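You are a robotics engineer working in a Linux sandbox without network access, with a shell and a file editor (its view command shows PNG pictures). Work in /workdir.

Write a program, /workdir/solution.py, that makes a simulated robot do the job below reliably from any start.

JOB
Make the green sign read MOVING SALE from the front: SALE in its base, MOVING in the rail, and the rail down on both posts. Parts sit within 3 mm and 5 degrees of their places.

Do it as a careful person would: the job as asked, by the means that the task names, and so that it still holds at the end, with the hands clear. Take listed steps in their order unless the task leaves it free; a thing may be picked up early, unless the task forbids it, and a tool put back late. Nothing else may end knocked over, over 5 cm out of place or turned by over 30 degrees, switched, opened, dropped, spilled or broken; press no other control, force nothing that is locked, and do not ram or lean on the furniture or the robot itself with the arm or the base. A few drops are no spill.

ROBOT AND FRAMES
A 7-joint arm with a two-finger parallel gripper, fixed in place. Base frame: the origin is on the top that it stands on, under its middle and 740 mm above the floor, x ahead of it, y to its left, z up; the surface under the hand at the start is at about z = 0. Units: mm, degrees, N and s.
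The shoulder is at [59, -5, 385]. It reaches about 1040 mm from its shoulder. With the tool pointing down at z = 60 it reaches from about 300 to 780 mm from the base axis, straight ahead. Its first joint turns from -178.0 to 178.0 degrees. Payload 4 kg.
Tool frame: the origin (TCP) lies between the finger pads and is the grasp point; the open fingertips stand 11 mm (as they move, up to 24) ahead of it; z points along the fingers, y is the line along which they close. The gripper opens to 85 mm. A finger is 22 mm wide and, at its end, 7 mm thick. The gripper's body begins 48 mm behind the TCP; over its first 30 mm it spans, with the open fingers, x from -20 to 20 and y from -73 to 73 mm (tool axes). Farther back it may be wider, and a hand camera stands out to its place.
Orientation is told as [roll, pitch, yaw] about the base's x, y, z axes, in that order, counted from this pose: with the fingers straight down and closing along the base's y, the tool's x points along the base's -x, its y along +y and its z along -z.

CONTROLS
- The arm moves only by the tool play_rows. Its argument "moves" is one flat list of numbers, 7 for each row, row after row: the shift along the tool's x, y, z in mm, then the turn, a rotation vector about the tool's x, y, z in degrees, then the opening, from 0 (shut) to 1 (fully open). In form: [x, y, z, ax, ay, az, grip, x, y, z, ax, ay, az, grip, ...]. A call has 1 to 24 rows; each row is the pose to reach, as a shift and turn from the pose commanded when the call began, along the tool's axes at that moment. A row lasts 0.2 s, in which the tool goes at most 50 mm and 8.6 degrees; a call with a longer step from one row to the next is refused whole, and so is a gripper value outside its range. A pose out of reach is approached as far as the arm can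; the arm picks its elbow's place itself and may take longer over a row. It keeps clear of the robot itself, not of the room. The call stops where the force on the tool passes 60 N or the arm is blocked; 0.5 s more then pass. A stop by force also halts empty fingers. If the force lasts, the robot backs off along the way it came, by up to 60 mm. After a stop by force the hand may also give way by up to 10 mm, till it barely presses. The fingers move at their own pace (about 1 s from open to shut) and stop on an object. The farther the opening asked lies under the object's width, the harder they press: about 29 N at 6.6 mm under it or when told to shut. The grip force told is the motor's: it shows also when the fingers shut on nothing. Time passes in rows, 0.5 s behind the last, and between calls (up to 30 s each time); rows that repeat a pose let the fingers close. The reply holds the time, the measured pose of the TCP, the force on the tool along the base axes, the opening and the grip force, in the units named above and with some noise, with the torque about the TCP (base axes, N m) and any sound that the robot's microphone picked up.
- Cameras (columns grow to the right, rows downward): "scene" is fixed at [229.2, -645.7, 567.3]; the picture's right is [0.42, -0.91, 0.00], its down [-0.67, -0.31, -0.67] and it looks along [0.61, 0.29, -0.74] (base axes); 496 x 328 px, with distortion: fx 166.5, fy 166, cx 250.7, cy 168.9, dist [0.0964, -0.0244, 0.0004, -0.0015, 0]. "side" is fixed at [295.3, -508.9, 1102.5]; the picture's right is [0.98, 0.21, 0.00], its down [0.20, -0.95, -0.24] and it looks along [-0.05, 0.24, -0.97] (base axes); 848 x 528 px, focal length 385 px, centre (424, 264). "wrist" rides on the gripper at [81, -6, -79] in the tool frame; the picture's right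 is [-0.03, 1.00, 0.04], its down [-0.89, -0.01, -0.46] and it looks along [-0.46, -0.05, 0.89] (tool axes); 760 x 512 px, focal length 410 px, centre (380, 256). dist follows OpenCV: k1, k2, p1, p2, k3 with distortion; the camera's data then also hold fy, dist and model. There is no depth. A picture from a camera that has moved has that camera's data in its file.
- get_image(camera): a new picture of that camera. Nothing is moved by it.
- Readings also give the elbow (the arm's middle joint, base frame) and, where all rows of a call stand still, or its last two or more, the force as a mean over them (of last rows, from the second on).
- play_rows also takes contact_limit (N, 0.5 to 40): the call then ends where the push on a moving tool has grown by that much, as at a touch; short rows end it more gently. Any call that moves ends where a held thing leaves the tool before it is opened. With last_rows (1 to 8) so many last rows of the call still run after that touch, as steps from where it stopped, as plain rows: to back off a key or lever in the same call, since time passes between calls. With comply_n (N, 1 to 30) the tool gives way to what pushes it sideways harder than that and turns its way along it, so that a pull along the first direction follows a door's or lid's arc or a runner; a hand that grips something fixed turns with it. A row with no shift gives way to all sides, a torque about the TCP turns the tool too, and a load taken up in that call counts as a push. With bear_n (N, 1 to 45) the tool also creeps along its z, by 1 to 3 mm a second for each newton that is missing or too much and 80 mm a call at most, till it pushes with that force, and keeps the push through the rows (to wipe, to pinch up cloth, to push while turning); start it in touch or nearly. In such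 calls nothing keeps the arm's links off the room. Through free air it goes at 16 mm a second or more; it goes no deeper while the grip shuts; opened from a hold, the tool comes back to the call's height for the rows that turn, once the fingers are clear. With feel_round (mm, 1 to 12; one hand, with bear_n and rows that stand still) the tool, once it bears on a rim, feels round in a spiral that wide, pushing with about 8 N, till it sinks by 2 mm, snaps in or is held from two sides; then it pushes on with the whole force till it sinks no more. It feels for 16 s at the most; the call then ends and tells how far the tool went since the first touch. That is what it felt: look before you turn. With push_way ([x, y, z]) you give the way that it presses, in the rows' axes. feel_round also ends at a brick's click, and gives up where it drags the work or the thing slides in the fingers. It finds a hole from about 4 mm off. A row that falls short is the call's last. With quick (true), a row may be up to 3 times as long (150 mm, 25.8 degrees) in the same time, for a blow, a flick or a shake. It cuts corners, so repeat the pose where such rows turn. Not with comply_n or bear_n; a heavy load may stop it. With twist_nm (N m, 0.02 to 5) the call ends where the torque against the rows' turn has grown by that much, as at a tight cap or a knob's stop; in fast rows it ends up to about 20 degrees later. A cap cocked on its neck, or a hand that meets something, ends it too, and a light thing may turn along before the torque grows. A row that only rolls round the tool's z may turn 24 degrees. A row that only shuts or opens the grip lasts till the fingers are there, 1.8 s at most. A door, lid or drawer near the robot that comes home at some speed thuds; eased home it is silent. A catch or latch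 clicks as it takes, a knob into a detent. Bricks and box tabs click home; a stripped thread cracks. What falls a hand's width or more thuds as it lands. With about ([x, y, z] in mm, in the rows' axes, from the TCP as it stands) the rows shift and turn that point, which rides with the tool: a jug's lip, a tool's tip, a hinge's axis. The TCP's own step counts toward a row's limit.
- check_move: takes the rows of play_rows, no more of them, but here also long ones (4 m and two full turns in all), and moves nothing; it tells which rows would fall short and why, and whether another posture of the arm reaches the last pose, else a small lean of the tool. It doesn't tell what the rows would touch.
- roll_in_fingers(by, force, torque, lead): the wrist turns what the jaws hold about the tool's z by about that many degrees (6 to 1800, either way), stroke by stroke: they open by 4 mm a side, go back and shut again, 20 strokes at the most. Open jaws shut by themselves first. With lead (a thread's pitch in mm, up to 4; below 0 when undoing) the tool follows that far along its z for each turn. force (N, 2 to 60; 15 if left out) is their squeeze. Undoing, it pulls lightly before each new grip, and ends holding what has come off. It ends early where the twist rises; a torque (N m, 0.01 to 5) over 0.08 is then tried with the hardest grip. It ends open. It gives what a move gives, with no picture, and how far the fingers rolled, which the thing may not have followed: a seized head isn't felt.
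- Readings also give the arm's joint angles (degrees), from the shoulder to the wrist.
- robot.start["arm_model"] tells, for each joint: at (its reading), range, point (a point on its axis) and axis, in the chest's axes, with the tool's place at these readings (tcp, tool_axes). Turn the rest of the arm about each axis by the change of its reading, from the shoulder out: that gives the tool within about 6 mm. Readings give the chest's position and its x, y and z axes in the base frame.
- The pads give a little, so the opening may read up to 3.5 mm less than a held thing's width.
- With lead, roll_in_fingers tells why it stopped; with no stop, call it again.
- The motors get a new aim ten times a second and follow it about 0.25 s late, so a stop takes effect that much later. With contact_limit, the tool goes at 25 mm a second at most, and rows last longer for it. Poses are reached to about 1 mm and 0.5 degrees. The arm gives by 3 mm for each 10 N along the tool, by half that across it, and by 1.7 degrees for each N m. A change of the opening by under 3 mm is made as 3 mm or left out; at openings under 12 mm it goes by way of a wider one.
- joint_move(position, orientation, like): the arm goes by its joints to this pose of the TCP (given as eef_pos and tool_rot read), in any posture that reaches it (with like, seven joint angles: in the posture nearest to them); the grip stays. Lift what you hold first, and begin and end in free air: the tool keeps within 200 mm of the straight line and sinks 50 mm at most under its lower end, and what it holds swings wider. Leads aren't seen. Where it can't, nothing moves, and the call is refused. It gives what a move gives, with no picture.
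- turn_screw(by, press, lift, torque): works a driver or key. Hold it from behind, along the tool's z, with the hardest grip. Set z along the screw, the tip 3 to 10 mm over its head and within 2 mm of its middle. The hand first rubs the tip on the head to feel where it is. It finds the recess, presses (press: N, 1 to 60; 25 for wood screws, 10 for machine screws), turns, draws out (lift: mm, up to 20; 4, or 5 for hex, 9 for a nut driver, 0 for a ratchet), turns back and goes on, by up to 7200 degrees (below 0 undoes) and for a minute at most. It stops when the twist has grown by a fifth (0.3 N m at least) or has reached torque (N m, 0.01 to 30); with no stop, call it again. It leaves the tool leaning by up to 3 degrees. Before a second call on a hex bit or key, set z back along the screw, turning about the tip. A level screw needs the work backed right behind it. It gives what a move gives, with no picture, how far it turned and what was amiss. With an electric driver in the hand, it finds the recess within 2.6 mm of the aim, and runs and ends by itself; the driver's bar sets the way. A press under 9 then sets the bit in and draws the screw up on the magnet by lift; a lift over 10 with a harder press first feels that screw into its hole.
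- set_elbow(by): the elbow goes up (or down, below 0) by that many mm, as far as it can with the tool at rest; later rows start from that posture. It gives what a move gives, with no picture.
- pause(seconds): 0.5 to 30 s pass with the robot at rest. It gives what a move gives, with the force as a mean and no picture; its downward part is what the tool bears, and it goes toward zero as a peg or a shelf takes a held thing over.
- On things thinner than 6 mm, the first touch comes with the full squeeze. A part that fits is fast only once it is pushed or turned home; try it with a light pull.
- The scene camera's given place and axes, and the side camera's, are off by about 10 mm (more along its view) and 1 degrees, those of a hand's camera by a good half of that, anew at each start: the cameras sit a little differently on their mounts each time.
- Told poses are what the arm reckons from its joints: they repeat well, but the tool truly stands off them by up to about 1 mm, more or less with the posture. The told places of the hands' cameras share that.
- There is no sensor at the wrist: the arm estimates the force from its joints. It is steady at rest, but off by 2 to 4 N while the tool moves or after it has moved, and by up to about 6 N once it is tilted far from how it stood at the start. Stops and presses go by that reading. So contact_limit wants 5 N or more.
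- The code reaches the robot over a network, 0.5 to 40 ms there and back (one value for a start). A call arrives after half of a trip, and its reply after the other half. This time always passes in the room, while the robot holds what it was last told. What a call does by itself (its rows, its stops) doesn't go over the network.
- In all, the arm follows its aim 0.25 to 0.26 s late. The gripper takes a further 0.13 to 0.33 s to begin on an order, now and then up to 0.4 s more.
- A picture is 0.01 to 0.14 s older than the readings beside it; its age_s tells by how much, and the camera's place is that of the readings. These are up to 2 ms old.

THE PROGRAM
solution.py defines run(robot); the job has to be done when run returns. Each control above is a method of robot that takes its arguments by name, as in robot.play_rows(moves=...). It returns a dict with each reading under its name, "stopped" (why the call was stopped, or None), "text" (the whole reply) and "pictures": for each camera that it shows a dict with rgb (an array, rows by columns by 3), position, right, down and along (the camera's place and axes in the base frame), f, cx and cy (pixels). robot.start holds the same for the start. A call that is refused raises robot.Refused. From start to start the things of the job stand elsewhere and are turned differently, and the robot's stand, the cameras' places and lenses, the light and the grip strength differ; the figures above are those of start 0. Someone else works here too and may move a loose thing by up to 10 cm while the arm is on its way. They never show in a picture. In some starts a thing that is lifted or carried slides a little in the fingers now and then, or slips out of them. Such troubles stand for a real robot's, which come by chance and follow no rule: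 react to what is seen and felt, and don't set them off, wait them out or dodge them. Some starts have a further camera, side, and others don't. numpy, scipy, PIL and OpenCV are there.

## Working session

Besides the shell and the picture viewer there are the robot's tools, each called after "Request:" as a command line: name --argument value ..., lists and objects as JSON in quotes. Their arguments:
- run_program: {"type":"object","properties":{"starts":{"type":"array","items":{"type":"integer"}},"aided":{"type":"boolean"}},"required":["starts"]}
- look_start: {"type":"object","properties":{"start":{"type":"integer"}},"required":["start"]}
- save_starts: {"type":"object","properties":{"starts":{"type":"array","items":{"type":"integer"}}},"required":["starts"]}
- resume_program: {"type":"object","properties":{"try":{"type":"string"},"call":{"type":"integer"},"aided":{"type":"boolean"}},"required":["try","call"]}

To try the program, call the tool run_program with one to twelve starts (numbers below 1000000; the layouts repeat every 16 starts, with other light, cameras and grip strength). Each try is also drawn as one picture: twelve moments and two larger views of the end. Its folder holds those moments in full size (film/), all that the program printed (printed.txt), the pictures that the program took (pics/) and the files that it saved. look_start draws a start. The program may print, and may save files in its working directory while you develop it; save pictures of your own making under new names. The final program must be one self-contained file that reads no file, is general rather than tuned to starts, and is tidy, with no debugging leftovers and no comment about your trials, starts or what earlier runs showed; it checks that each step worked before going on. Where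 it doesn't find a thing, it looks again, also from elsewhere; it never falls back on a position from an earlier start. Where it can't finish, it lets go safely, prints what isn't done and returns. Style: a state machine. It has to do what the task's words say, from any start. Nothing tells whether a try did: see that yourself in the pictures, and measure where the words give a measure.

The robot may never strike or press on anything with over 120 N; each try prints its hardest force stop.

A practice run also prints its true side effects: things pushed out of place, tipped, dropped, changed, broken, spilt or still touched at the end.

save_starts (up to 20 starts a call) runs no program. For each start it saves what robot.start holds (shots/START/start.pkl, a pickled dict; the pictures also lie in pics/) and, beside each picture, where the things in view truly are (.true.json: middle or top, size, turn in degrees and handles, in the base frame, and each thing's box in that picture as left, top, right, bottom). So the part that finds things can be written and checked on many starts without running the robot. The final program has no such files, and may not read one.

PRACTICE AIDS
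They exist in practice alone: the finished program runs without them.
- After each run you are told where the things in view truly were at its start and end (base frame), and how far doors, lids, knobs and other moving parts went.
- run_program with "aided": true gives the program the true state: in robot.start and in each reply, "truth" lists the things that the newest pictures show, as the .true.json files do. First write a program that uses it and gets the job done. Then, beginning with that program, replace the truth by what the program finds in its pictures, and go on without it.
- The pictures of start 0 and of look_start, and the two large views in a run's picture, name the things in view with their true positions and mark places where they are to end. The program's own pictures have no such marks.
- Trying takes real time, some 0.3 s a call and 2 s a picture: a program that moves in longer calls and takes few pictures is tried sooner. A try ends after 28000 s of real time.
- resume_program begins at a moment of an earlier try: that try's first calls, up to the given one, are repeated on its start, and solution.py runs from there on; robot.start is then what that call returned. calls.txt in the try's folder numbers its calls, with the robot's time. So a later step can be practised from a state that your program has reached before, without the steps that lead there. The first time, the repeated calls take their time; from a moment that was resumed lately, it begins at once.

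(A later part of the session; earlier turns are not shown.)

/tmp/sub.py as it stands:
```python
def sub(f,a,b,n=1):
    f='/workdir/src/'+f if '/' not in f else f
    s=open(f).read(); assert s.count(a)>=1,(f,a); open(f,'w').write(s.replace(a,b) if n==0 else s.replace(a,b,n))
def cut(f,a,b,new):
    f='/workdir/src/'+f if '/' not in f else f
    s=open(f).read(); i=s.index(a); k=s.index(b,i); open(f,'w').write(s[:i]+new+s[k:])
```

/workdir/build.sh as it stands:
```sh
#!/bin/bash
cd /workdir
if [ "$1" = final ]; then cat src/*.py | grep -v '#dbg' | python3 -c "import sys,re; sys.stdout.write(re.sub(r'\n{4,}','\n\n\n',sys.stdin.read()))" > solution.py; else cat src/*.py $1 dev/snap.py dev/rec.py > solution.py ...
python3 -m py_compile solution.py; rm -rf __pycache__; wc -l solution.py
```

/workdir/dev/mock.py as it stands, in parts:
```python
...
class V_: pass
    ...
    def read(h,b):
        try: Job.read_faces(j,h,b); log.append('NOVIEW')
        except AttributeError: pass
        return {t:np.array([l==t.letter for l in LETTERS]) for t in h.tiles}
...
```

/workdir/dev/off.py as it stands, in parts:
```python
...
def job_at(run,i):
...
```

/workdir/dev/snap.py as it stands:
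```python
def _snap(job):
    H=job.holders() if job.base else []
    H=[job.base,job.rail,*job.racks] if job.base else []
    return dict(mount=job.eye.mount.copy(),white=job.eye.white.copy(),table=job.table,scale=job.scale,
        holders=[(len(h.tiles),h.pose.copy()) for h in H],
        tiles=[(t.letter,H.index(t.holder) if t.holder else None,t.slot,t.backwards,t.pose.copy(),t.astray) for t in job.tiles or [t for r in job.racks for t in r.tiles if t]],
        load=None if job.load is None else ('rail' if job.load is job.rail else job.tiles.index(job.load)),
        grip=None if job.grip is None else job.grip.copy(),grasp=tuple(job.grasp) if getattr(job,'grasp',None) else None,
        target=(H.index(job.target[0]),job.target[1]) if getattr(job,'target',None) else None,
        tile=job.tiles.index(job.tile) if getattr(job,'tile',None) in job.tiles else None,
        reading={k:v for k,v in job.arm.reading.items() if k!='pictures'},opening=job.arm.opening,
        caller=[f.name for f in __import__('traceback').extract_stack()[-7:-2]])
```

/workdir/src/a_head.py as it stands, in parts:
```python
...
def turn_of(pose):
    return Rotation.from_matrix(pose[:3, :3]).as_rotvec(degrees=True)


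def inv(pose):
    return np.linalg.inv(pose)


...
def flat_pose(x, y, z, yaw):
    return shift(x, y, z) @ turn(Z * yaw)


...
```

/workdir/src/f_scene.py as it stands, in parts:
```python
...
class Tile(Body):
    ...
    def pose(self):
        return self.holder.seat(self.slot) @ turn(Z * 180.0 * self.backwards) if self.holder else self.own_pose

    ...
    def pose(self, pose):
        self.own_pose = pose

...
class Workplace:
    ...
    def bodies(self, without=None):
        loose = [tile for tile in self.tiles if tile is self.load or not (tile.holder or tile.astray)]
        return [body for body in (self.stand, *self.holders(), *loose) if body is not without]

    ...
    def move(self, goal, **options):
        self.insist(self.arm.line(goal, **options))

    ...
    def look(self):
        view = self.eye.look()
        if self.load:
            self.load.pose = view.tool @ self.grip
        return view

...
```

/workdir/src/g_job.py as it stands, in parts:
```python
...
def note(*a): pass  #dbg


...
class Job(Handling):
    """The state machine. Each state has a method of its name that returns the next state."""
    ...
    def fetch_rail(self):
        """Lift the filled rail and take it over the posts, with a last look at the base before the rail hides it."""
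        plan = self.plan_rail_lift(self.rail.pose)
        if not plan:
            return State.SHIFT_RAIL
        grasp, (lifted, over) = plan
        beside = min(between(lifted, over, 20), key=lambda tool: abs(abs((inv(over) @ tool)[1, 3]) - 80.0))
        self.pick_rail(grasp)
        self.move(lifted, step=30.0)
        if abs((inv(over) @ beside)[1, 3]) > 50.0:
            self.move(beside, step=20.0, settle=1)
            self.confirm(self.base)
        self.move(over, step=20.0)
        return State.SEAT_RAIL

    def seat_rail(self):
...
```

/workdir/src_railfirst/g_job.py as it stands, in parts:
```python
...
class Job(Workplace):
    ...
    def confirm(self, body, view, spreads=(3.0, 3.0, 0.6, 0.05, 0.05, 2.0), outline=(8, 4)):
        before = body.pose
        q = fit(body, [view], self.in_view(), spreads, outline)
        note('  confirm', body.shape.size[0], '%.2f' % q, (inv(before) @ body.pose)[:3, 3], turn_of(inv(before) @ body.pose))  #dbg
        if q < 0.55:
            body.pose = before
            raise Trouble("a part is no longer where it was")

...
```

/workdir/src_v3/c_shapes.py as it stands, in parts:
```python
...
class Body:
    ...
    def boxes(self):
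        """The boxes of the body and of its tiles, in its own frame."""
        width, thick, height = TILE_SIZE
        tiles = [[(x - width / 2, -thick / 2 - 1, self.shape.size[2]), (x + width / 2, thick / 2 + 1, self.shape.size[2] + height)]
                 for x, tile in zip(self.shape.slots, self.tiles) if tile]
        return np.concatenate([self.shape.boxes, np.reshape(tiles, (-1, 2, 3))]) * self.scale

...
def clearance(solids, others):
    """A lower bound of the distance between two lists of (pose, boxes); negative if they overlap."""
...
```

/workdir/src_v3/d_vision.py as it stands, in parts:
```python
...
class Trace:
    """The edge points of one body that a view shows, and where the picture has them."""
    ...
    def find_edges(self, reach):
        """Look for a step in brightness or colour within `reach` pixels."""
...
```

```bash
cd /workdir && cat > /tmp/t42.py <<'EOF'
exec(open('/workdir/dev/off.py').read())
import re
for run in sorted(glob.glob('runs/01[89]_*')+glob.glob('runs/022_*')):
    N=open(run+'/notes.txt').read().split('\n')
    for k,l in enumerate(N):
        if 'SEAT_RAIL' in l and 'refit 430' in N[k-1]:
            i=int(N[k-1].split()[0]); j,v=job_at(run,i)
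            t=Trace(v,j.base,j.bodies(),False).find_edges(4)
            print(run,len(t.pixels),j.eye.mount[:3,3],N[k-1][16:28],N[k+1][4:])
EOF
python3 /tmp/t42.py
```

```text
runs/018_start10 264 [ 83.43  -0.91 -84.37] 0 0.82 0.82    lower 0 0 [ 0.73 -0.09  0.3 ] [-1.49  0.62  2.5 ] False
runs/018_start13 217 [ 84.47  -0.1  -85.35] 0 0.81 0.81    lower 0 0 [-0.38  0.22  0.09] [2.28 2.33 4.7 ] False
runs/018_start15 216 [ 78.59  -2.99 -81.02] 0 0.84 0.84    lower 0 0 [ 0.03 -0.17 -0.01] [ 2.43 -0.14  3.3 ] False
runs/018_start33 154 [ 84.72  -7.47 -87.36] 0 0.93 0.93    lower 0 0 [-0.18  0.06  0.25] [ 0.61 -1.15  6.5 ] False
runs/018_start35 108 [ 70.25  -1.66 -78.95] 0 0.85 0.86    lower 0 0 [ 0.33  0.46 -0.14] [0.36 0.05 3.5 ] False
runs/018_start36 204 [ 77.84  -4.76 -88.35] 0 0.90 0.90    lower 0 0 [ 0.23  0.03 -0.08] [-0.2   1.77  4.9 ] False
runs/018_start38 162 [ 84.39  -3.54 -77.02] 0 0.95 0.95    lower 0 0 [-0.47  0.34 -0.5 ] [-0.21 -0.36  2.3 ] False
runs/018_start39 286 [ 81.87   1.05 -71.99] 0 0.80 0.80    lower 0 0 [-0.35  0.27 -0.16] [2.01 0.21 2.7 ] False
runs/018_start40 239 [ 84.14   1.33 -76.37] 0 0.85 0.85    lower 0 0 [-0.09 -0.08  0.33] [2.34 0.17 6.3 ] False
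runs/018_start41 181 [ 96.09   0.61 -84.95] 0 0.82 0.82    lower 0 0 [ 0.01 -0.15  0.3 ] [-1.72 -2.7   8.6 ] False
runs/019_start42 161 [ 79.52   5.73 -84.45] 0 0.88 0.88    lower 0 0 [ 0.18 -0.13  0.52] [-2.69  0.7   5.2 ] False
runs/019_start43 237 [ 83.62   0.47 -81.37] 0 0.86 0.86    lower 0 0 [ 0.    0.22 -0.23] [-0.85 -3.21  3.2 ] False
runs/019_start44 262 [ 76.81  -1.04 -83.36] 0 0.88 0.88    lower 0 0 [0.27 0.36 0.08] [0.09 0.35 2.9 ] False
runs/019_start45 231 [ 81.04   0.04 -69.47] 0 0.84 0.84    lower 0 0 [ 0.31  0.22 -0.16] [ 0.57 -1.27  2.6 ] False
runs/019_start46 205 [ 74.49   9.7  -70.7 ] 0 0.87 0.87    lower 0 0 [-0.73  0.27  0.04] [-0.53 -0.92  3.6 ] False
runs/019_start47 58 [ 75.45  -6.33 -70.8 ] 0 1.00 1.00    lower 0 0 [-0.05 -0.21  0.4 ] [ 1.72 -0.12  4.7 ] False
runs/019_start48 113 [ 79.59   4.61 -72.79] 0 0.96 0.96    lower 0 0 [-0.38  0.17 -0.29] [-0.4   0.08  4.3 ] False
runs/019_start49 68 [ 85.75  -9.99 -83.64] 0 0.99 0.99    lower 0 0 [0.77 0.05 0.25] [ 1.61 -2.61  1.7 ] False
runs/019_start50 80 [ 77.77  -6.79 -71.98] 0 1.00 1.00    lower 0 0 [ 0.35  0.17 -0.68] [1.59 1.99 4.3 ] False
runs/019_start51 111 [ 75.27   0.98 -71.36] 0 0.91 0.91    lower 0 0 [0.   0.25 0.22] [-0.08 -1.56  7.6 ] False
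runs/022_start60 274 [ 77.64  -3.02 -77.69] 0 0.81 0.81    lower 0 0 [-0.1   0.03  0.34] [-0.54  1.52  2.6 ] False
runs/022_start61 237 [ 86.05  -0.71 -80.48] 0 0.86 0.86    lower 0 0 [-0.4   0.17 -0.11] [ 0.86 -1.05  4.3 ] False
runs/022_start62 39 [ 77.   -11.11 -77.99] 0 1.00 1.00    lower 0 0 [-0.48 -0.57 -0.4 ] [ 1.32 -1.46  4.4 ] False
runs/022_start63 228 [ 89.26  -0.39 -81.56] 0 0.82 0.82    lower 0 0 [-0.25 -0.1   0.2 ] [ 1.69 -0.83  4.6 ] False
runs/022_start64 180 [ 79.34   2.26 -74.5 ] 0 0.90 0.90    lower 0 0 [ 0.02 -0.11  2.26] [-1.96 -3.3   9.8 ] False
runs/022_start66 227 [ 71.05  -2.3  -76.86] 0 0.89 0.89    lower 0 0 [-0.1   0.07 -0.14] [-1.24 -2.87  5.5 ] False
runs/022_start67 137 [ 74.77   2.79 -74.59] 0 0.87 0.87    lower 0 0 [-0.09  0.1  -0.09] [ 0.81 -0.75  2.2 ] False
runs/022_start68 209 [ 82.12  -3.08 -85.2 ] 0 0.86 0.86    lower 0 0 [ 0.23 -0.41  0.19] [-2.12 -0.27  3.9 ] False
runs/022_start69 251 [ 87.28   4.68 -87.41] 0 0.84 0.84    lower 0 0 [-0.04 -0.26  0.44] [2.29 0.82 3.3 ] False
```

```bash
cd /workdir && cat > /tmp/e2.py <<'EOF'
exec(open('/tmp/sub.py').read())
sub('g_job.py','''        if abs((inv(over) @ beside)[1, 3]) > 50.0:
            self.move(beside, step=20.0, settle=1)
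            self.confirm(self.base)
''','''        self.move(beside, step=20.0, settle=1)
        view = self.look()
        if len(Trace(view, self.base, self.bodies(), False).pixels) > 30:
            self.confirm(self.base, view)
''')
sub('g_job.py',"with a last look at the base before the rail hides it.","with a last look at what it leaves in sight of the base.")
EOF
python3 /tmp/e2.py && ./build.sh && cat dev/raildrop.py dev/drop.py | head -80; for s in 60 63 66 69; do echo == $s; grep -E 'TROUBLE|close|wide|letter|PARK |astray|set down' runs/022_start$s/notes.txt | cut -c1-150; done
```

```text
1826 solution.py

import random
_fetch0=Job.fetch_rail
def _fetch_rail(self):
    Job.fetch_rail=_fetch0
    grasp,(lifted,over)=self.plan_rail_lift(self.rail.pose)
    self.pick_rail(grasp)
    arm=self.arm
    self.move(lifted,step=30.0)
    way=between(lifted,over,int(difference(over,lifted)[0]/20)+1)+[over]*4
    aside=random.uniform(60,135)
    k=int(np.argmin([abs(abs((inv(over)@w)[1,3])-aside) for w in way]))
    note('DROP',k,aside)
    rows=[[*(inv(arm.aim)@w)[:3,3],*turn_of(inv(arm.aim)@w),0.0 if i<k else 0.55] for i,w in enumerate(way[:k+3])]
    arm.reading=arm.robot.play_rows(moves=np.ravel(rows).tolist()); arm.aim=arm.pose
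    arm.set_fingers(0.0)
    raise Trouble('test drop')
Job.fetch_rail=_fetch_rail
PATIENCE=700


import random
_seat0=Job.seat_tile
def _choose(self):
    self.dropped=getattr(self,'dropped',[])
    for holder, word in ((self.base, BASE_WORD), (self.rail, RAIL_WORD)):
        for slot, letter in enumerate(word):
            if not holder.tiles[slot] and letter not in self.dropped:
                self.tile, self.target = self.tile_of(letter), (holder, slot)
                return State.FETCH_TILE
    return State.DONE
def _fetch(self):
    tile,(holder,slot)=self.tile,self.target
    self.dropped.append(tile.letter)
    grasp=self.best_grasp(face_grasps(self.scale),[tile.pose,holder.seat(slot)],self.obstacles())
    self.drop=grasp is None or random.random()<(0.35 if holder is self.base else 0.8)
    grasp=grasp or self.best_grasp(face_grasps(self.scale),[tile.pose],self.obstacles())
    if grasp is None: return State.CHOOSE
    self.pick(tile,tile.holder,grasp)
    self.move(shift(z=20.0)@self.arm.aim,step=7.0)
    return State.SEAT_TILE
def _seat(self):
    if not self.drop: return _seat0(self)
    arm=self.arm; holder,slot=self.target
    self.rise()
    a,b=arm.polar(arm.aim),arm.polar(self.aloft(holder.seat(slot)@inv(self.grip)))
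    b[1]=max(b[1],260)
    arm.swing(arm.from_polar(a+(b-a)*random.uniform(0.0,0.9)))
    way=unit(arm.from_polar(b)[:3,3]-arm.aim[:3,3])*random.uniform(3,22); p=arm.aim
    arm.play([shift(*way*k)@p for k in (1,2,3,4,4,4)],45.0)
    spot=arm.pose[:3,3]; self.load.pose=shift(z=-900); self.load=None
    arm.set_fingers(FULL_GAP)
    note('DROP',self.tile.letter,spot)
    note('VIEWS',len(self.look_round(spot,100.0,4)))
    return State.CHOOSE
def _recover(self):
    if self.load: self.load.pose=shift(z=-900); self.load=None
    self.arm.set_fingers(40.0); self.rise(); self.arm.set_fingers(85.0)
    return State.CHOOSE
Job.choose,Job.fetch_tile,Job.seat_tile,Job.recover=_choose,_fetch,_seat,_recover
MOST_TROUBLES=6
FEEL_STEPS=FEEL_STEPS[:3]
== 60
257 TROUBLE the arm did not arrive (the held thing left the tool; the commanded pose is now the measured one)
279   astray G False 0.218
294   close 4 64.245 0.901 [260.44 341.48  19.43] [-0.01  0.94 -0.33]
294   letter G G 0.962 0.962
294 PARK [520.45 167.69  -1.37] [ 0. -1.  0.] [  6.65  61.75   0.    93.22 -41.07  38.75 -41.12]
309   set down [0.05 0.   1.23] [1.2 0.1 0.8] True
327   close 4 74.84 0.931 [519.84 168.75  -0.88] [0.   1.   0.03]
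327   letter G G 0.965 0.965
327 PARK [520.45 167.69   4.22] [0. 0. 1.] [  1.31  77.79   0.    54.76 -27.94  85.01 -29.22]
340 TROUBLE the arm did not arrive (the held thing left the tool; the commanded pose is now the measured one)
362   astray G False 0.0
375   close 4 17.437 0.315 [456.43 117.66  33.26] [-0.98  0.2   0.03]
375   close 4 14.244 0.191 [508.65  72.51   8.35] [-0.78  0.35  0.52]
375   close 4 13.163 0.216 [453.71 124.41  13.62] [-0.87  0.47  0.13]
375   close 4 11.511 0.141 [454.48 124.15  23.5 ] [-0.62  0.48  0.62]
387   wide 61.929 [474.85 295.6   -0.04]
401   close 4 78.757 0.942 [475.81 295.66  -1.06] [-0.01  1.    0.02]
401   letter G G 0.965 0.965
401 PARK [520.45 167.69  -1.37] [ 0. -1.  0.] [26.07 57.9   0.   96.4  11.13 26.67 73.93]
415   set down [ 0.17  0.17 -1.4 ] [-1.   2.1  0.1] True
431   close 4 74.882 0.925 [520.68 169.74  -0.79] [-0.03  1.    0.01]
431   letter G G 0.971 0.971
431 PARK [520.45 167.69   4.22] [0. 0. 1.] [  1.31  77.79   0.    54.76 -27.94  85.01 -29.22]
444 TROUBLE the arm did not arrive (the held thing left the tool; the commanded pose is now the measured one)
467   astray G False 0.345
480   close 4 51.336 0.922 [517.22 168.56   4.  ] [-0.01 -0.    1.  ]
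480   letter G G 0.951 0.951
517 TROUBLE the arm did not arrive (stopped in row 3: the held thing left the tool; the commanded pose is now the measured one)
== 63
130 TROUBLE the arm did not arrive (the held thing left the tool; the commanded pose is now the measured one)
153   astray E False 0.22
168   close 4 44.688 0.934 [268.68 -33.39  55.84] [-0.01  0.26 -0.97]
168   letter E E 0.962 0.962
168 PARK [520.55 167.59  56.65] [-0.  0. -1.] [20.   60.75  0.   78.64  0.   55.61 -0.  ]
183   set down [ 0.14  0.37 -0.43] [-0.4 -0.3 -0.8] True
198   close 4 42.997 0.809 [521.15 167.65  57.1 ] [-0.  0. -1.]
198   letter E L 0.843 0.821
198 PARK [520.55 167.59  21.23] [1. 0. 0.] [ -2.83  68.54   0.    85.02 -49.3   59.27 -28.52]
213   set down [ 0.29  0.25 -1.1 ] [ 2.1 -0.1  0.1] True
231   close 4 55.35 0.865 [521.33 168.98  20.55] [1.   0.02 0.02]
231   letter E E 0.9 0.9
231 PARK [520.55 167.59   8.78] [0. 0. 1.] [  45.71   67.25    0.     83.05   45.93   62.47 -149.78]
243 TROUBLE the arm did not arrive (the held thing left the tool; the commanded pose is now the measured one)
265   astray E False 0.0
278   close 4 18.573 0.209 [413.44 242.08  13.62] [-0.48  0.69  0.54]
278   close 4 17.209 0.177 [426.06 238.42  27.4 ] [0.72 0.68 0.09]
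278   close 4 15.54 0.128 [416.21 145.05  26.48] [-0.67  0.68  0.31]
278   close 4 4.646 0.015 [484.93 227.63  52.07] [ 0.66 -0.75  0.08]
290   wide 59.497 [555.69 372.14   2.3 ]
306   close 4 75.992 0.767 [554.6  372.4    1.93] [-0.01  1.   -0.  ]
306   letter E S 0.0 0.0
306 PARK [520.55 167.59   8.78] [0. 0. 1.] [45.86 68.27  0.   82.48 45.99 62.21 29.8 ]
323   set down [-0.21 -0.09 -0.16] [-2.  -2.7 -0.9] True
340   close 4 51.776 0.781 [520.05 168.17   8.91] [0.   0.01 1.  ]
340   letter E E 0.807 0.807
375   set down [ 0.08 -0.17 -0.47] [-0.6 -0.1 -0.2] True
490 PARK [520.55 167.59   8.78] [0. 0. 1.] [ 13.79  50.92   0.   103.23 -23.45  23.53  87.57]
507   set down [ 0.45  0.04 -0.24] [1.1 0.5 0.6] True
522   close 4 54.472 0.842 [521.61 167.87   8.7 ] [-0.01  0.02  1.  ]
522   letter G G 0.88 0.88
== 66
147   set down [-0.5   0.03 -0.06] [-0.7  3.   2.1] True
229 TROUBLE the arm did not arrive (stopped in row 3: the held thing left the tool; the commanded pose is now the measured one)
251   astray I False 0.717
266   close 4 54.564 0.966 [ 259.36 -357.76   12.23] [0.01 0.01 1.  ]
266   letter I I 0.985 0.985
== 69
203 TROUBLE the arm did not arrive (the held thing left the tool; the commanded pose is now the measured one)
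225   astray V False 0.088
238   close 4 54.667 0.887 [367.24 116.96   2.76] [0.02 1.   0.02]
238   letter V S 0.0 0.0
238 PARK [548.24 -42.71   1.87] [0. 1. 0.] [-7.77 59.44  0.   92.37  0.44 33.19  2.39]
253   set down [ 0.67 -0.11 -0.13] [ 2.2 -1.6  0.1] True
271   close 4 64.376 0.871 [549.72 -44.36   2.55] [-0.01  1.    0.04]
271   letter V S 0.0 0.0
271 PARK [548.24 -42.71   7.79] [0. 0. 1.] [-33.95  62.96   0.   107.96 -82.05  45.55 -12.77]
289   set down [-0.02  0.29  0.87] [-0.5 -1.2 -0.2] True
306   close 4 38.664 0.796 [546.66 -43.12   7.62] [0.01 0.01 1.  ]
306   letter V V 0.974 0.974
```

```bash
cd /workdir && cat > dev/moved.py <<'EOF'

import random
def _nudge(job,body,lo,hi,ang):
    for _ in range(200):
        d,a=random.uniform(lo,hi),random.uniform(0,6.283)
        p=body.pose@flat_pose(d*np.cos(a),d*np.sin(a),0,random.uniform(-ang,ang))
        if clearance([(p,body.boxes())],[(b.pose,b.boxes()) for b in job.bodies(body) if b is not job.load])>10: break
    note('NUDGE',body.shape.size[0],(inv(body.pose)@p)[:3,3],turn_of(inv(body.pose)@p)); body.pose=p
_plan={('f',random.choice('SALE')):'rack',('s',random.choice('SALE')):'base',('s',random.choice('MOVING')):'rail',('f',random.choice('MOVING')):'rack'}
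_f0,_s0=Job.fetch_tile,Job.seat_tile
def _f(self):
    if _plan.pop(('f',self.tile.letter),None) and self.tile.holder: _nudge(self,self.tile.holder,10,100,15)
    return _f0(self)
def _s(self):
    w=_plan.pop(('s',self.tile.letter),None)
    if w: _nudge(self,getattr(self,w),10,70,random.choice([0,8]))
    return _s0(self)
Job.fetch_tile,Job.seat_tile=_f,_s
PATIENCE=1500
EOF
./build.sh dev/moved.py
```

```text
1845 solution.py
```

Request:
run_program --starts '[1,2,3,4,5,6,7,65]' --aided true

```text
start 1: the program ran to its end; ended at 1162 s after 571 calls; force stops 0; side effects: none; picture: runs/023_start1/film.png
truly, at the start (base frame, mm): sign rail middle [295.0, 36.0, 4.0], turned -148.0 degrees; letter tile middle [212.0, -403.0, 39.0], turned 53.0 degrees; letter tile middle [711.0, -13.0, 39.0], turned 38.0 degrees; letter tile middle [598.0, 249.0, 39.0], turned 64.0 degrees; letter tile middle [40.0, -240.0, 39.0], turned 42.0 degrees; letter tile middle [660.0, -53.0, 39.0], turned 38.0 degrees; letter tile middle [569.0, 190.0, 39.0], turned 64.0 degrees; letter tile middle [88.0, -196.0, 39.0], turned -137.0 degrees; letter tile middle [172.0, -455.0, 39.0], turned -128.0 degrees; letter tile middle [251.0, -351.0, 39.0], turned 52.0 degrees; letter tile middle [762.0, 28.0, 39.0], turned 38.0 degrees; sign base middle [405.0, -84.0, 61.0], turned -141.0 degrees
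truly, at the end (base frame, mm): sign rail middle [405.0, -84.0, 106.0], turned -141.0 degrees; letter tile middle [470.0, -31.0, 47.0], turned -141.0 degrees; letter tile middle [426.0, -66.0, 47.0], turned -141.0 degrees; letter tile middle [384.0, -101.0, 47.0], turned -141.0 degrees; letter tile middle [341.0, -136.0, 47.0], turned -141.0 degrees; letter tile middle [512.0, 4.0, 142.0], turned -140.0 degrees; letter tile middle [469.0, -31.0, 142.0], turned -141.0 degrees; letter tile middle [427.0, -66.0, 142.0], turned -141.0 degrees; letter tile middle [384.0, -102.0, 142.0], turned -140.0 degrees; letter tile middle [341.0, -137.0, 142.0], turned -141.0 degrees; letter tile middle [298.0, -172.0, 142.0], turned -141.0 degrees; sign base middle [405.0, -84.0, 61.0], turned -141.0 degrees; tile rack middle [711.0, -13.0, 4.0], turned -142.0 degrees; tile rack middle [584.0, 219.0, 4.0], turned -116.0 degrees
FETCH_TILE: a part is no longer where it was
SEAT_TILE: a part is no longer where it was
SEAT_TILE: a part is no longer where it was
FETCH_TILE: a part is no longer where it was
The sign reads MOVING SALE.
real 1300 s cpu 178 s

start 2: the program ran to its end; ended at 916 s after 495 calls; force stops 0; side effects: none; picture: runs/023_start2/film.png
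truly, at the start (base frame, mm): sign rail middle [344.0, 116.0, 2.0], turned -141.0 degrees; letter tile middle [310.0, -322.0, 35.0], turned 41.0 degrees; letter tile middle [733.0, 105.0, 35.0], turned 38.0 degrees; letter tile middle [561.0, 374.0, 35.0], turned 26.0 degrees; letter tile middle [233.0, -241.0, 35.0], turned 41.0 degrees; letter tile middle [684.0, 67.0, 35.0], turned 38.0 degrees; letter tile middle [506.0, 347.0, 35.0], turned 26.0 degrees; letter tile middle [279.0, -200.0, 35.0], turned 41.0 degrees; letter tile middle [260.0, -358.0, 35.0], turned 38.0 degrees; letter tile middle [359.0, -285.0, 35.0], turned 36.0 degrees; letter tile middle [781.0, 143.0, 35.0], turned 38.0 degrees; sign base middle [473.0, 31.0, 56.0], turned -130.0 degrees; tile rack middle [310.0, -322.0, 2.0], turned -144.0 degrees; tile rack middle [256.0, -221.0, 2.0], turned -139.0 degrees
truly, at the end (base frame, mm): sign rail middle [473.0, 32.0, 99.0], turned -130.0 degrees; letter tile middle [524.0, 91.0, 43.0], turned -130.0 degrees; letter tile middle [490.0, 52.0, 43.0], turned -130.0 degrees; letter tile middle [456.0, 11.0, 43.0], turned -130.0 degrees; letter tile middle [423.0, -28.0, 43.0], turned -130.0 degrees; letter tile middle [557.0, 131.0, 132.0], turned -130.0 degrees; letter tile middle [523.0, 91.0, 132.0], turned -130.0 degrees; letter tile middle [490.0, 52.0, 132.0], turned -130.0 degrees; letter tile middle [456.0, 12.0, 132.0], turned -130.0 degrees; letter tile middle [423.0, -28.0, 132.0], turned -130.0 degrees; letter tile middle [389.0, -68.0, 132.0], turned -130.0 degrees; sign base middle [473.0, 31.0, 56.0], turned -130.0 degrees; tile rack middle [733.0, 105.0, 2.0], turned -142.0 degrees; tile rack middle [533.0, 360.0, 2.0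], turned -154.0 degrees; tile rack middle [256.0, -221.0, 2.0], turned -139.0 degrees
FETCH_TILE: a part is no longer where it was
SEAT_TILE: a part is no longer where it was
FETCH_TILE: a part is no longer where it was
SEAT_TILE: a part is no longer where it was
The sign reads MOVING SALE.
real 1069 s cpu 116 s

start 3: the program ran to its end; ended at 962 s after 515 calls; force stops 0; side effects: none; picture: runs/023_start3/film.png
truly, at the start (base frame, mm): sign rail middle [298.0, 8.0, 9.0], turned -141.0 degrees; letter tile middle [197.0, -362.0, 44.0], turned 9.0 degrees; letter tile middle [651.0, -9.0, 44.0], turned 43.0 degrees; letter tile middle [622.0, 198.0, 44.0], turned 38.0 degrees; letter tile middle [61.0, -248.0, 44.0], turned 1.0 degrees; letter tile middle [605.0, -52.0, 44.0], turned 43.0 degrees; letter tile middle [572.0, 159.0, 44.0], turned 41.0 degrees; letter tile middle [124.0, -247.0, 44.0], turned 1.0 degrees; letter tile middle [135.0, -372.0, 44.0], turned 9.0 degrees; letter tile middle [259.0, -352.0, 44.0], turned 5.0 degrees; letter tile middle [697.0, 33.0, 44.0], turned 43.0 degrees; tile rack middle [197.0, -362.0, 9.0], turned -171.0 degrees; sign base middle [363.0, -100.0, 65.0], turned -132.0 degrees; tile rack middle [92.0, -248.0, 9.0], turned -179.0 degrees
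truly, at the end (base frame, mm): sign rail middle [364.0, -100.0, 108.0], turned -132.0 degrees; letter tile middle [417.0, -41.0, 51.0], turned -133.0 degrees; letter tile middle [381.0, -80.0, 51.0], turned -133.0 degrees; letter tile middle [346.0, -120.0, 51.0], turned -132.0 degrees; letter tile middle [310.0, -159.0, 51.0], turned -132.0 degrees; letter tile middle [454.0, -2.0, 142.0], turned -133.0 degrees; letter tile middle [418.0, -41.0, 142.0], turned -132.0 degrees; letter tile middle [382.0, -81.0, 142.0], turned -132.0 degrees; letter tile middle [346.0, -120.0, 142.0], turned -132.0 degrees; letter tile middle [310.0, -160.0, 142.0], turned -132.0 degrees; letter tile middle [275.0, -199.0, 142.0], turned -132.0 degrees; sign base middle [363.0, -100.0, 65.0], turned -132.0 degrees; tile rack middle [651.0, -9.0, 9.0], turned -137.0 degrees; tile rack middle [92.0, -248.0, 9.0], turned -179.0 degrees; tile rack middle [197.0, -362.0, 9.0], turned -171.0 degrees
SEAT_TILE: a part is no longer where it was
FETCH_TILE: a part is no longer where it was
FETCH_TILE: a part is no longer where it was
SEAT_TILE: a part is no longer where it was
The sign reads MOVING SALE.
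real 1126 s cpu 133 s

start 4: the program ran to its end; ended at 1200 s after 602 calls; force stops 0; side effects: none; picture: runs/023_start4/film.png
truly, at the start (base frame, mm): sign rail middle [326.0, -59.0, 6.0], turned -45.0 degrees; letter tile middle [769.0, -141.0, 40.0], turned 155.0 degrees; letter tile middle [323.0, 312.0, 40.0], turned 147.0 degrees; letter tile middle [143.0, 250.0, 40.0], turned 180.0 degrees; letter tile middle [573.0, -267.0, 40.0], turned 119.0 degrees; letter tile middle [377.0, 278.0, 40.0], turned 147.0 degrees; letter tile middle [207.0, 249.0, 40.0], turned 180.0 degrees; letter tile middle [543.0, -211.0, 40.0], turned 119.0 degrees; letter tile middle [829.0, -163.0, 40.0], turned 159.0 degrees; letter tile middle [710.0, -119.0, 40.0], turned 159.0 degrees; letter tile middle [270.0, 346.0, 40.0], turned 147.0 degrees; tile rack middle [323.0, 312.0, 6.0], turned -33.0 degrees; sign base middle [408.0, 46.0, 62.0], turned -45.0 degrees; tile rack middle [175.0, 250.0, 6.0], turned 0.0 degrees
truly, at the end (base frame, mm): sign rail middle [409.0, 45.0, 106.0], turned -44.0 degrees; letter tile middle [351.0, 102.0, 48.0], turned -45.0 degrees; letter tile middle [390.0, 64.0, 48.0], turned -45.0 degrees; letter tile middle [428.0, 26.0, 48.0], turned -44.0 degrees; letter tile middle [467.0, -11.0, 48.0], turned -44.0 degrees; letter tile middle [313.0, 139.0, 140.0], turned -44.0 degrees; letter tile middle [351.0, 102.0, 140.0], turned -45.0 degrees; letter tile middle [390.0, 64.0, 140.0], turned -45.0 degrees; letter tile middle [428.0, 26.0, 140.0], turned -44.0 degrees; letter tile middle [466.0, -11.0, 140.0], turned -44.0 degrees; letter tile middle [505.0, -50.0, 140.0], turned -45.0 degrees;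 sign base middle [409.0, 45.0, 62.0], turned -45.0 degrees; tile rack middle [558.0, -239.0, 6.0], turned -61.0 degrees; tile rack middle [323.0, 312.0, 6.0], turned -33.0 degrees; tile rack middle [175.0, 250.0, 6.0], turned 0.0 degrees
SEAT_TILE: a part is no longer where it was
FETCH_TILE: a part is no longer where it was
SEAT_TILE: a part is no longer where it was
The sign reads MOVING SALE.
real 1381 s cpu 163 s

start 5: the program ran to its end; ended at 994 s after 500 calls; force stops 0; side effects: none; picture: runs/023_start5/film.png
truly, at the start (base frame, mm): sign rail middle [380.0, 240.0, 8.0], turned 60.0 degrees; letter tile middle [313.0, -268.0, 43.0], turned 71.0 degrees; letter tile middle [731.0, 278.0, 43.0], turned 86.0 degrees; letter tile middle [630.0, 387.0, 43.0], turned 90.0 degrees; letter tile middle [221.0, -188.0, 43.0], turned 48.0 degrees; letter tile middle [726.0, 213.0, 43.0], turned 86.0 degrees; letter tile middle [629.0, 322.0, 43.0], turned 90.0 degrees; letter tile middle [264.0, -140.0, 43.0], turned -136.0 degrees; letter tile middle [292.0, -329.0, 43.0], turned 71.0 degrees; letter tile middle [335.0, -206.0, 43.0], turned -109.0 degrees; letter tile middle [735.0, 343.0, 43.0], turned 86.0 degrees; sign base middle [461.0, 37.0, 65.0], turned -129.0 degrees; tile rack middle [630.0, 355.0, 8.0], turned -90.0 degrees
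truly, at the end (base frame, mm): sign rail middle [461.0, 36.0, 110.0], turned 51.0 degrees; letter tile middle [514.0, 101.0, 51.0], turned -129.0 degrees; letter tile middle [479.0, 58.0, 51.0], turned -129.0 degrees; letter tile middle [445.0, 15.0, 51.0], turned -129.0 degrees; letter tile middle [410.0, -27.0, 51.0], turned -129.0 degrees; letter tile middle [548.0, 144.0, 146.0], turned -129.0 degrees; letter tile middle [514.0, 101.0, 146.0], turned -129.0 degrees; letter tile middle [479.0, 58.0, 146.0], turned -129.0 degrees; letter tile middle [444.0, 15.0, 146.0], turned -129.0 degrees; letter tile middle [409.0, -28.0, 146.0], turned -128.0 degrees; letter tile middle [375.0, -72.0, 146.0], turned -129.0 degrees; sign base middle [461.0, 37.0, 65.0], turned -129.0 degrees; tile rack middle [243.0, -164.0, 8.0], turned -132.0 degrees
FETCH_TILE: a part is no longer where it was
SEAT_TILE: a part is no longer where it was
SEAT_TILE: a part is no longer where it was
FETCH_TILE: a part is no longer where it was
The sign reads MOVING SALE.
real 1124 s cpu 136 s

start 6: the program ran to its end; ended at 1202 s after 564 calls; force stops 0; side effects: none; picture: runs/023_start6/film.png
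truly, at the start (base frame, mm): sign rail middle [301.0, 48.0, 5.0], turned -136.0 degrees; letter tile middle [184.0, -402.0, 41.0], turned 3.0 degrees; letter tile middle [702.0, 42.0, 41.0], turned 23.0 degrees; letter tile middle [614.0, 254.0, 41.0], turned 41.0 degrees; letter tile middle [98.0, -253.0, 41.0], turned 76.0 degrees; letter tile middle [641.0, 16.0, 41.0], turned 23.0 degrees; letter tile middle [564.0, 211.0, 41.0], turned 41.0 degrees; letter tile middle [113.0, -189.0, 41.0], turned 76.0 degrees; letter tile middle [119.0, -405.0, 41.0], turned 3.0 degrees; letter tile middle [250.0, -399.0, 41.0], turned 4.0 degrees; letter tile middle [763.0, 67.0, 41.0], turned 23.0 degrees; tile rack middle [184.0, -402.0, 5.0], turned -177.0 degrees; tile rack middle [105.0, -221.0, 5.0], turned -104.0 degrees
truly, at the end (base frame, mm): sign rail middle [403.0, -58.0, 109.0], turned -135.0 degrees; letter tile middle [461.0, 1.0, 49.0], turned -134.0 degrees; letter tile middle [422.0, -39.0, 49.0], turned -134.0 degrees; letter tile middle [383.0, -78.0, 49.0], turned -135.0 degrees; letter tile middle [344.0, -117.0, 49.0], turned -135.0 degrees; letter tile middle [501.0, 41.0, 145.0], turned -135.0 degrees; letter tile middle [461.0, 1.0, 145.0], turned -135.0 degrees; letter tile middle [423.0, -38.0, 145.0], turned -135.0 degrees; letter tile middle [383.0, -77.0, 145.0], turned -135.0 degrees; letter tile middle [344.0, -117.0, 145.0], turned -135.0 degrees; letter tile middle [304.0, -156.0, 145.0], turned -135.0 degrees; sign base middle [403.0, -58.0, 63.0], turned -135.0 degrees; tile rack middle [105.0, -221.0, 5.0], turned -104.0 degrees; tile rack middle [589.0, 232.0, 5.0], turned -139.0 degrees
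FETCH_TILE: a part is no longer where it was
SEAT_TILE: a part is no longer where it was
FETCH_TILE: a part is no longer where it was
SEAT_TILE: a part is no longer where it was
The sign reads MOVING SALE.
real 1351 s cpu 187 s

start 7: the program ran to its end; ended at 913 s after 490 calls; force stops 0; side effects: none; picture: runs/023_start7/film.png
truly, at the start (base frame, mm): sign rail middle [324.0, 163.0, 9.0], turned -136.0 degrees; letter tile middle [428.0, -189.0, 45.0], turned 57.0 degrees; letter tile middle [708.0, 300.0, 45.0], turned 43.0 degrees; letter tile middle [558.0, 418.0, 45.0], turned 78.0 degrees; letter tile middle [232.0, -208.0, 45.0], turned 56.0 degrees; letter tile middle [660.0, 255.0, 45.0], turned 43.0 degrees; letter tile middle [544.0, 354.0, 45.0], turned 78.0 degrees; letter tile middle [269.0, -154.0, 45.0], turned 53.0 degrees; letter tile middle [393.0, -244.0, 45.0], turned 57.0 degrees; letter tile middle [464.0, -134.0, 45.0], turned 57.0 degrees; letter tile middle [755.0, 345.0, 45.0], turned 43.0 degrees; tile rack middle [551.0, 386.0, 9.0], turned -102.0 degrees; sign base middle [441.0, 75.0, 67.0], turned -129.0 degrees; tile rack middle [708.0, 300.0, 9.0], turned -137.0 degrees
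truly, at the end (base frame, mm): sign rail middle [440.0, 74.0, 112.0], turned -129.0 degrees; letter tile middle [494.0, 140.0, 53.0], turned -129.0 degrees; letter tile middle [458.0, 96.0, 53.0], turned -129.0 degrees; letter tile middle [423.0, 52.0, 53.0], turned -129.0 degrees; letter tile middle [388.0, 10.0, 53.0], turned -129.0 degrees; letter tile middle [528.0, 182.0, 148.0], turned -129.0 degrees; letter tile middle [493.0, 139.0, 148.0], turned -129.0 degrees; letter tile middle [458.0, 96.0, 148.0], turned -129.0 degrees; letter tile middle [423.0, 53.0, 148.0], turned -129.0 degrees; letter tile middle [388.0, 9.0, 148.0], turned -129.0 degrees; letter tile middle [353.0, -34.0, 148.0], turned -129.0 degrees; sign base middle [441.0, 75.0, 67.0], turned -129.0 degrees; tile rack middle [428.0, -189.0, 9.0], turned -123.0 degrees; tile rack middle [251.0, -181.0, 9.0], turned -124.0 degrees; tile rack middle [551.0, 386.0, 9.0], turned -102.0 degrees
FETCH_TILE: a part is no longer where it was
SEAT_TILE: a part is no longer where it was
FETCH_TILE: a part is no longer where it was
SEAT_TILE: a part is no longer where it was
The sign reads MOVING SALE.
real 1065 s cpu 115 s

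start 65: the program ran to its end; ended at 1032 s after 533 calls; force stops 0; side effects: none; picture: runs/023_start65/film.png
truly, at the start (base frame, mm): sign rail middle [295.0, 36.0, 4.0], turned -148.0 degrees; letter tile middle [212.0, -403.0, 39.0], turned 53.0 degrees; letter tile middle [711.0, -13.0, 39.0], turned 38.0 degrees; letter tile middle [598.0, 249.0, 39.0], turned 64.0 degrees; letter tile middle [40.0, -240.0, 39.0], turned 42.0 degrees; letter tile middle [660.0, -53.0, 39.0], turned 38.0 degrees; letter tile middle [569.0, 190.0, 39.0], turned 64.0 degrees; letter tile middle [88.0, -196.0, 39.0], turned -137.0 degrees; letter tile middle [172.0, -455.0, 39.0], turned -128.0 degrees; letter tile middle [251.0, -351.0, 39.0], turned 52.0 degrees; letter tile middle [762.0, 28.0, 39.0], turned 38.0 degrees; tile rack middle [212.0, -403.0, 4.0], turned -127.0 degrees; tile rack middle [64.0, -218.0, 4.0], turned -138.0 degrees; sign base middle [405.0, -84.0, 61.0], turned -141.0 degrees
truly, at the end (base frame, mm): sign rail middle [405.0, -83.0, 106.0], turned -141.0 degrees; letter tile middle [469.0, -31.0, 47.0], turned -141.0 degrees; letter tile middle [427.0, -66.0, 47.0], turned -141.0 degrees; letter tile middle [384.0, -101.0, 47.0], turned -141.0 degrees; letter tile middle [341.0, -136.0, 47.0], turned -141.0 degrees; letter tile middle [512.0, 4.0, 142.0], turned -141.0 degrees; letter tile middle [468.0, -31.0, 142.0], turned -140.0 degrees; letter tile middle [426.0, -66.0, 142.0], turned -140.0 degrees; letter tile middle [383.0, -101.0, 142.0], turned -141.0 degrees; letter tile middle [341.0, -136.0, 142.0], turned -140.0 degrees; letter tile middle [298.0, -171.0, 142.0], turned -141.0 degrees; sign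 base middle [405.0, -84.0, 61.0], turned -141.0 degrees; tile rack middle [584.0, 219.0, 4.0], turned -116.0 degrees; tile rack middle [711.0, -13.0, 4.0], turned -142.0 degrees
SEAT_TILE: a part is no longer where it was
FETCH_TILE: a part is no longer where it was
FETCH_TILE: a part is no longer where it was
SEAT_TILE: a part is no longer where it was
The sign reads MOVING SALE.
real 1172 s cpu 132 s
```

```bash
cd /workdir && grep -A4 NUDGE runs/023_start4/notes.txt | cut -c1-150; grep lower runs/023_start4/notes.txt | cut -c1-120; echo; grep -h lower runs/02[23]_*/notes.txt | grep -v 'lower 0 0' | wc -l;  grep lower runs/02[23]_*/notes.txt | grep True | cut -c1-140
```

```text
56 NUDGE 430.0 [25.18 58.52  0.  ] [0.   0.   5.64]
61   load [ 5.5 -0.5  1.5] 11.6
61   refit 430.0 0.18 0.15 [-0.02  0.45 -0.01] [-0.   -0.   -0.33]
61 TROUBLE a part is no longer where it was
61 RECOVER 106.4
--
207 NUDGE 132.0 [-73.24  -7.85   0.  ] [ 0.   -0.   -9.69]
207 TILE E 11.51 0.365 [-30.92  65.68   0.    58.87  -0.    55.45 -39.95] lean 0.001
212   refit 132.0 0.03 0.03 [-0.    0.18 -0.  ] [-0.    0.    0.05]
212 TROUBLE a part is no longer where it was
212 RECOVER 422.6
--
350 NUDGE 132.0 [-16.68  -0.63  -0.  ] [-0.   -0.   -0.25]
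350 TILE V 11.51 0.516 [-22.86  53.49   0.    91.29   6.    31.45 136.19] lean 5.001
355   refit 132.0 0.64 0.64 [-0.51  0.74 -0.02] [-0.   -0.    0.36]
360   picked [ 0.76 -0.39  0.  ] [-0.1   0.   -0.01] y 0.24 11.6
362 SEAT_TILE 696.8
--
407 NUDGE 420.0 [  1.04 -64.53   0.  ] [ 0. -0. -0.]
412   load [0. 0. 0.] 11.6
412   refit 420.0 0.05 0.05 [-0.   -0.25 -0.  ] [ 0.    0.   -0.35]
412 TROUBLE a part is no longer where it was
412 RECOVER 790.3
121   lower 0 0 [-1.27 -0.13 -0.42] [-1.5  -2.61  7.2 ] False
144   lower 0 0 [-0.29 -0.22  5.83] [ 2.19 -0.08 -1.3 ] True
148   lower 0 0 [-1.1   0.09 -0.38] [-0.07 -0.64  3.9 ] False
203   lower 0 0 [-0.01  0.49  5.13] [ 1.97 -1.57 -0.1 ] True
249   lower 0 0 [0.08 0.04 1.27] [ 0.4  -2.69  9.5 ] False
291   lower 0 0 [-0.52 -0.3   0.52] [-0.77 -0.45  6.4 ] False
346   lower 0 0 [0.09 0.25 0.39] [ 0.61 -0.52  8.7 ] False
369   lower 0 0 [ 0.01 -0.33 -2.34] [ 3.18  1.39 -1.6 ] False
391   lower 0 0 [ 0.5  -0.34  0.39] [-0.58 -0.69  7.2 ] False
516   lower 0 0 [0.45 0.36 0.28] [1.24 0.98 4.3 ] False
538   lower 0 0 [ 0.03 -0.22  0.2 ] [ 0.21 -2.05  8.4 ] False
561   lower 0 0 [-0.19 -0.3  -0.29] [0.13 1.47 3.8 ] False
589   lower 0 0 [ 0.02 -0.08  0.35] [ 1.61 -1.92  4.7 ] False

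2
runs/022_start63/notes.txt:85   lower 0 0 [-0.23  0.18  8.55] [ 0.52 -0.15 -1.1 ] True
runs/022_start69/notes.txt:136   lower 0 0 [0.69 0.21 9.46] [ 1.18  1.09 -0.2 ] True
runs/022_start69/notes.txt:343   lower 0 0 [0.36 0.2  9.25] [2.15 1.47 0.6 ] True
runs/023_start2/notes.txt:276   lower 0 0 [ 0.43 -0.08  7.87] [ 0.57 -1.36  1.  ] True
runs/023_start2/notes.txt:280   lower 0 0 [0.09 0.51 7.97] [ 1.39 -0.35  0.7 ] True
runs/023_start4/notes.txt:144   lower 0 0 [-0.29 -0.22  5.83] [ 2.19 -0.08 -1.3 ] True
runs/023_start4/notes.txt:203   lower 0 0 [-0.01  0.49  5.13] [ 1.97 -1.57 -0.1 ] True
runs/023_start5/notes.txt:255   lower 0 0 [-0.1  -0.06  9.52] [0.42 0.47 1.4 ] True
runs/023_start5/notes.txt:360   lower 0 0 [ 0.38 -0.05  9.95] [-0.3  -0.29  1.4 ] True
runs/023_start5/notes.txt:364   lower 0 0 [ 0.53 -0.31  9.45] [ 0.42 -0.33 -0.1 ] True
```

```bash
cd /workdir && awk '$1>=135 && $1<=210 || $1>=350 && $1<=400' runs/023_start4/notes.txt | cut -c1-170; grep -h -A1 'TILE [A-Z] ' runs/01[89]*/notes.txt runs/02[23]*/notes.txt | grep refit | awk '{q=($4>$5)?$4:$5; print q}' | sort -n | awk '{a[NR]=$1} END {for(i=1;i<=40;i++) printf "%s ",a[i]; print NR}'
```

```text
135   picked [0.03 0.1  0.  ] [-0.02  0.   -0.  ] y 0.01 11.6
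137 SEAT_TILE 269.5
142   load [0. 0. 0.] 11.6
142   refit 430.0 0.90 0.89 [0.37 0.08 0.01] [0.   0.   0.06]
144   lower 0 0 [-0.29 -0.22  5.83] [ 2.19 -0.08 -1.3 ] True
146   load [ 6.5  -0.5  -0.75] 11.6
148   lower 0 0 [-1.1   0.09 -0.38] [-0.07 -0.64  3.9 ] False
152   refit 430.0 1.00 0.99 [-0.11  0.39 -0.03] [ 0.01 -0.    0.08]
152   seated 1.0
152 CHOOSE 295.9
152 FETCH_TILE 295.9
152 PARK [571.74 137.17   6.14] [0. 0. 1.] [  3.2   54.3    0.    98.97 -44.8   27.46 -67.9 ]
152 TILE L 11.51 2.062 [ 51.23  46.72   0.   131.45 -49.98  21.13  -4.11] lean 20.0
156   refit 132.0 0.96 0.96 [-0.5  -0.97 -0.08] [ 0.   -0.    1.98]
161   picked [1.75 0.29 0.04] [-0.01  0.01 -0.  ] y -0.06 11.6
163 PARK_TILE 310.3
167   load [0. 0. 0.] 11.6
169   set down [0.27 0.08 0.24] [ 2.  -0.1 -0.8] True
172 FIND_TILE 326.9
186   close 4 50.478 0.801 [571.2  135.08   6.4 ] [0. 0. 1.]
186   letter L L 0.979 0.979
186 CHOOSE 353.4
186 FETCH_TILE 353.4
186 TILE L 11.51 0.033 [  14.78   55.14    0.     89.12   -0.     35.75 -119.94] lean 0.0
193   picked [-0.05 -0.29 -0.02] [ 0.13 -0.01 -0.03] y 0.31 11.6
195 SEAT_TILE 384.3
201   load [ 4.    0.   -0.75] 11.6
201   refit 430.0 0.98 0.98 [ 0.31 -0.11  0.14] [-0.01  0.    0.  ]
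203   lower 0 0 [-0.01  0.49  5.13] [ 1.97 -1.57 -0.1 ] True
207   refit 430.0 0.99 0.99 [-0.18  0.06  0.15] [-0.01 -0.    0.01]
207   seated 0.823
207 CHOOSE 411.0
207 FETCH_TILE 411.0
207 NUDGE 132.0 [-73.24  -7.85   0.  ] [ 0.   -0.   -9.69]
207 TILE E 11.51 0.365 [-30.92  65.68   0.    58.87  -0.    55.45 -39.95] lean 0.001
350   refit 420.0 0.99 0.99 [0.39 0.18 0.05] [0.01 0.   0.06]
350   seated 1.0
350 CHOOSE 675.9
350 FETCH_TILE 675.9
350 NUDGE 132.0 [-16.68  -0.63  -0.  ] [-0.   -0.   -0.25]
350 TILE V 11.51 0.516 [-22.86  53.49   0.    91.29   6.    31.45 136.19] lean 5.001
355   refit 132.0 0.64 0.64 [-0.51  0.74 -0.02] [-0.   -0.    0.36]
360   picked [ 0.76 -0.39  0.  ] [-0.1   0.   -0.01] y 0.24 11.6
362 SEAT_TILE 696.8
367   load [25.5   3.    2.25] 11.6
367   refit 420.0 0.79 0.79 [ 0.31  0.08 -0.04] [-0.    0.   -0.13]
369   lower 0 0 [ 0.01 -0.33 -2.34] [ 3.18  1.39 -1.6 ] False
373   refit 420.0 0.89 0.89 [-1.04 -0.14 -0.02] [ 0.01 -0.    0.13]
373   seated 0.854
373 CHOOSE 718.1
373 FETCH_TILE 718.1
373 TILE I 11.51 1.511 [-11.    77.16   0.    33.22   2.96  54.85 -10.78] lean 15.002
377   refit 198.0 0.99 0.99 [-0.21  0.49 -0.03] [-0.    0.   -0.04]
382   picked [0.37 0.52 0.01] [-0.13  0.01 -0.01] y -0.06 11.6
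384 SEAT_TILE 734.0
389   load [0. 0. 0.] 11.6
389   refit 420.0 0.75 0.75 [-0.14  0.14 -0.01] [ 0.01 -0.   -0.  ]
391   lower 0 0 [ 0.5  -0.34  0.39] [-0.58 -0.69  7.2 ] False
395   refit 420.0 0.85 0.85 [ 0.22 -0.01 -0.01] [ 0.01  0.   -0.01]
395   seated 0.992
395 CHOOSE 755.8
395 FETCH_TILE 755.8
395 TILE N 11.51 0.365 [-10.41  68.29   0.    52.49   0.    59.22 -10.02] lean 0.002
400   refit 198.0 1.00 1.00 [ 0.08 -0.24 -0.07] [ 0.   -0.   -0.08]
0.00 0.00 0.03 0.03 0.08 0.08 0.09 0.09 0.12 0.12 0.15 0.16 0.19 0.24 0.36 0.46 0.64 0.85 0.94 0.95 0.96 0.96 0.96 0.96 0.96 0.96 0.96 0.96 0.96 0.97 0.97 0.97 0.97 0.97 0.97 0.97 0.97 0.98 0.98 0.98 398
```

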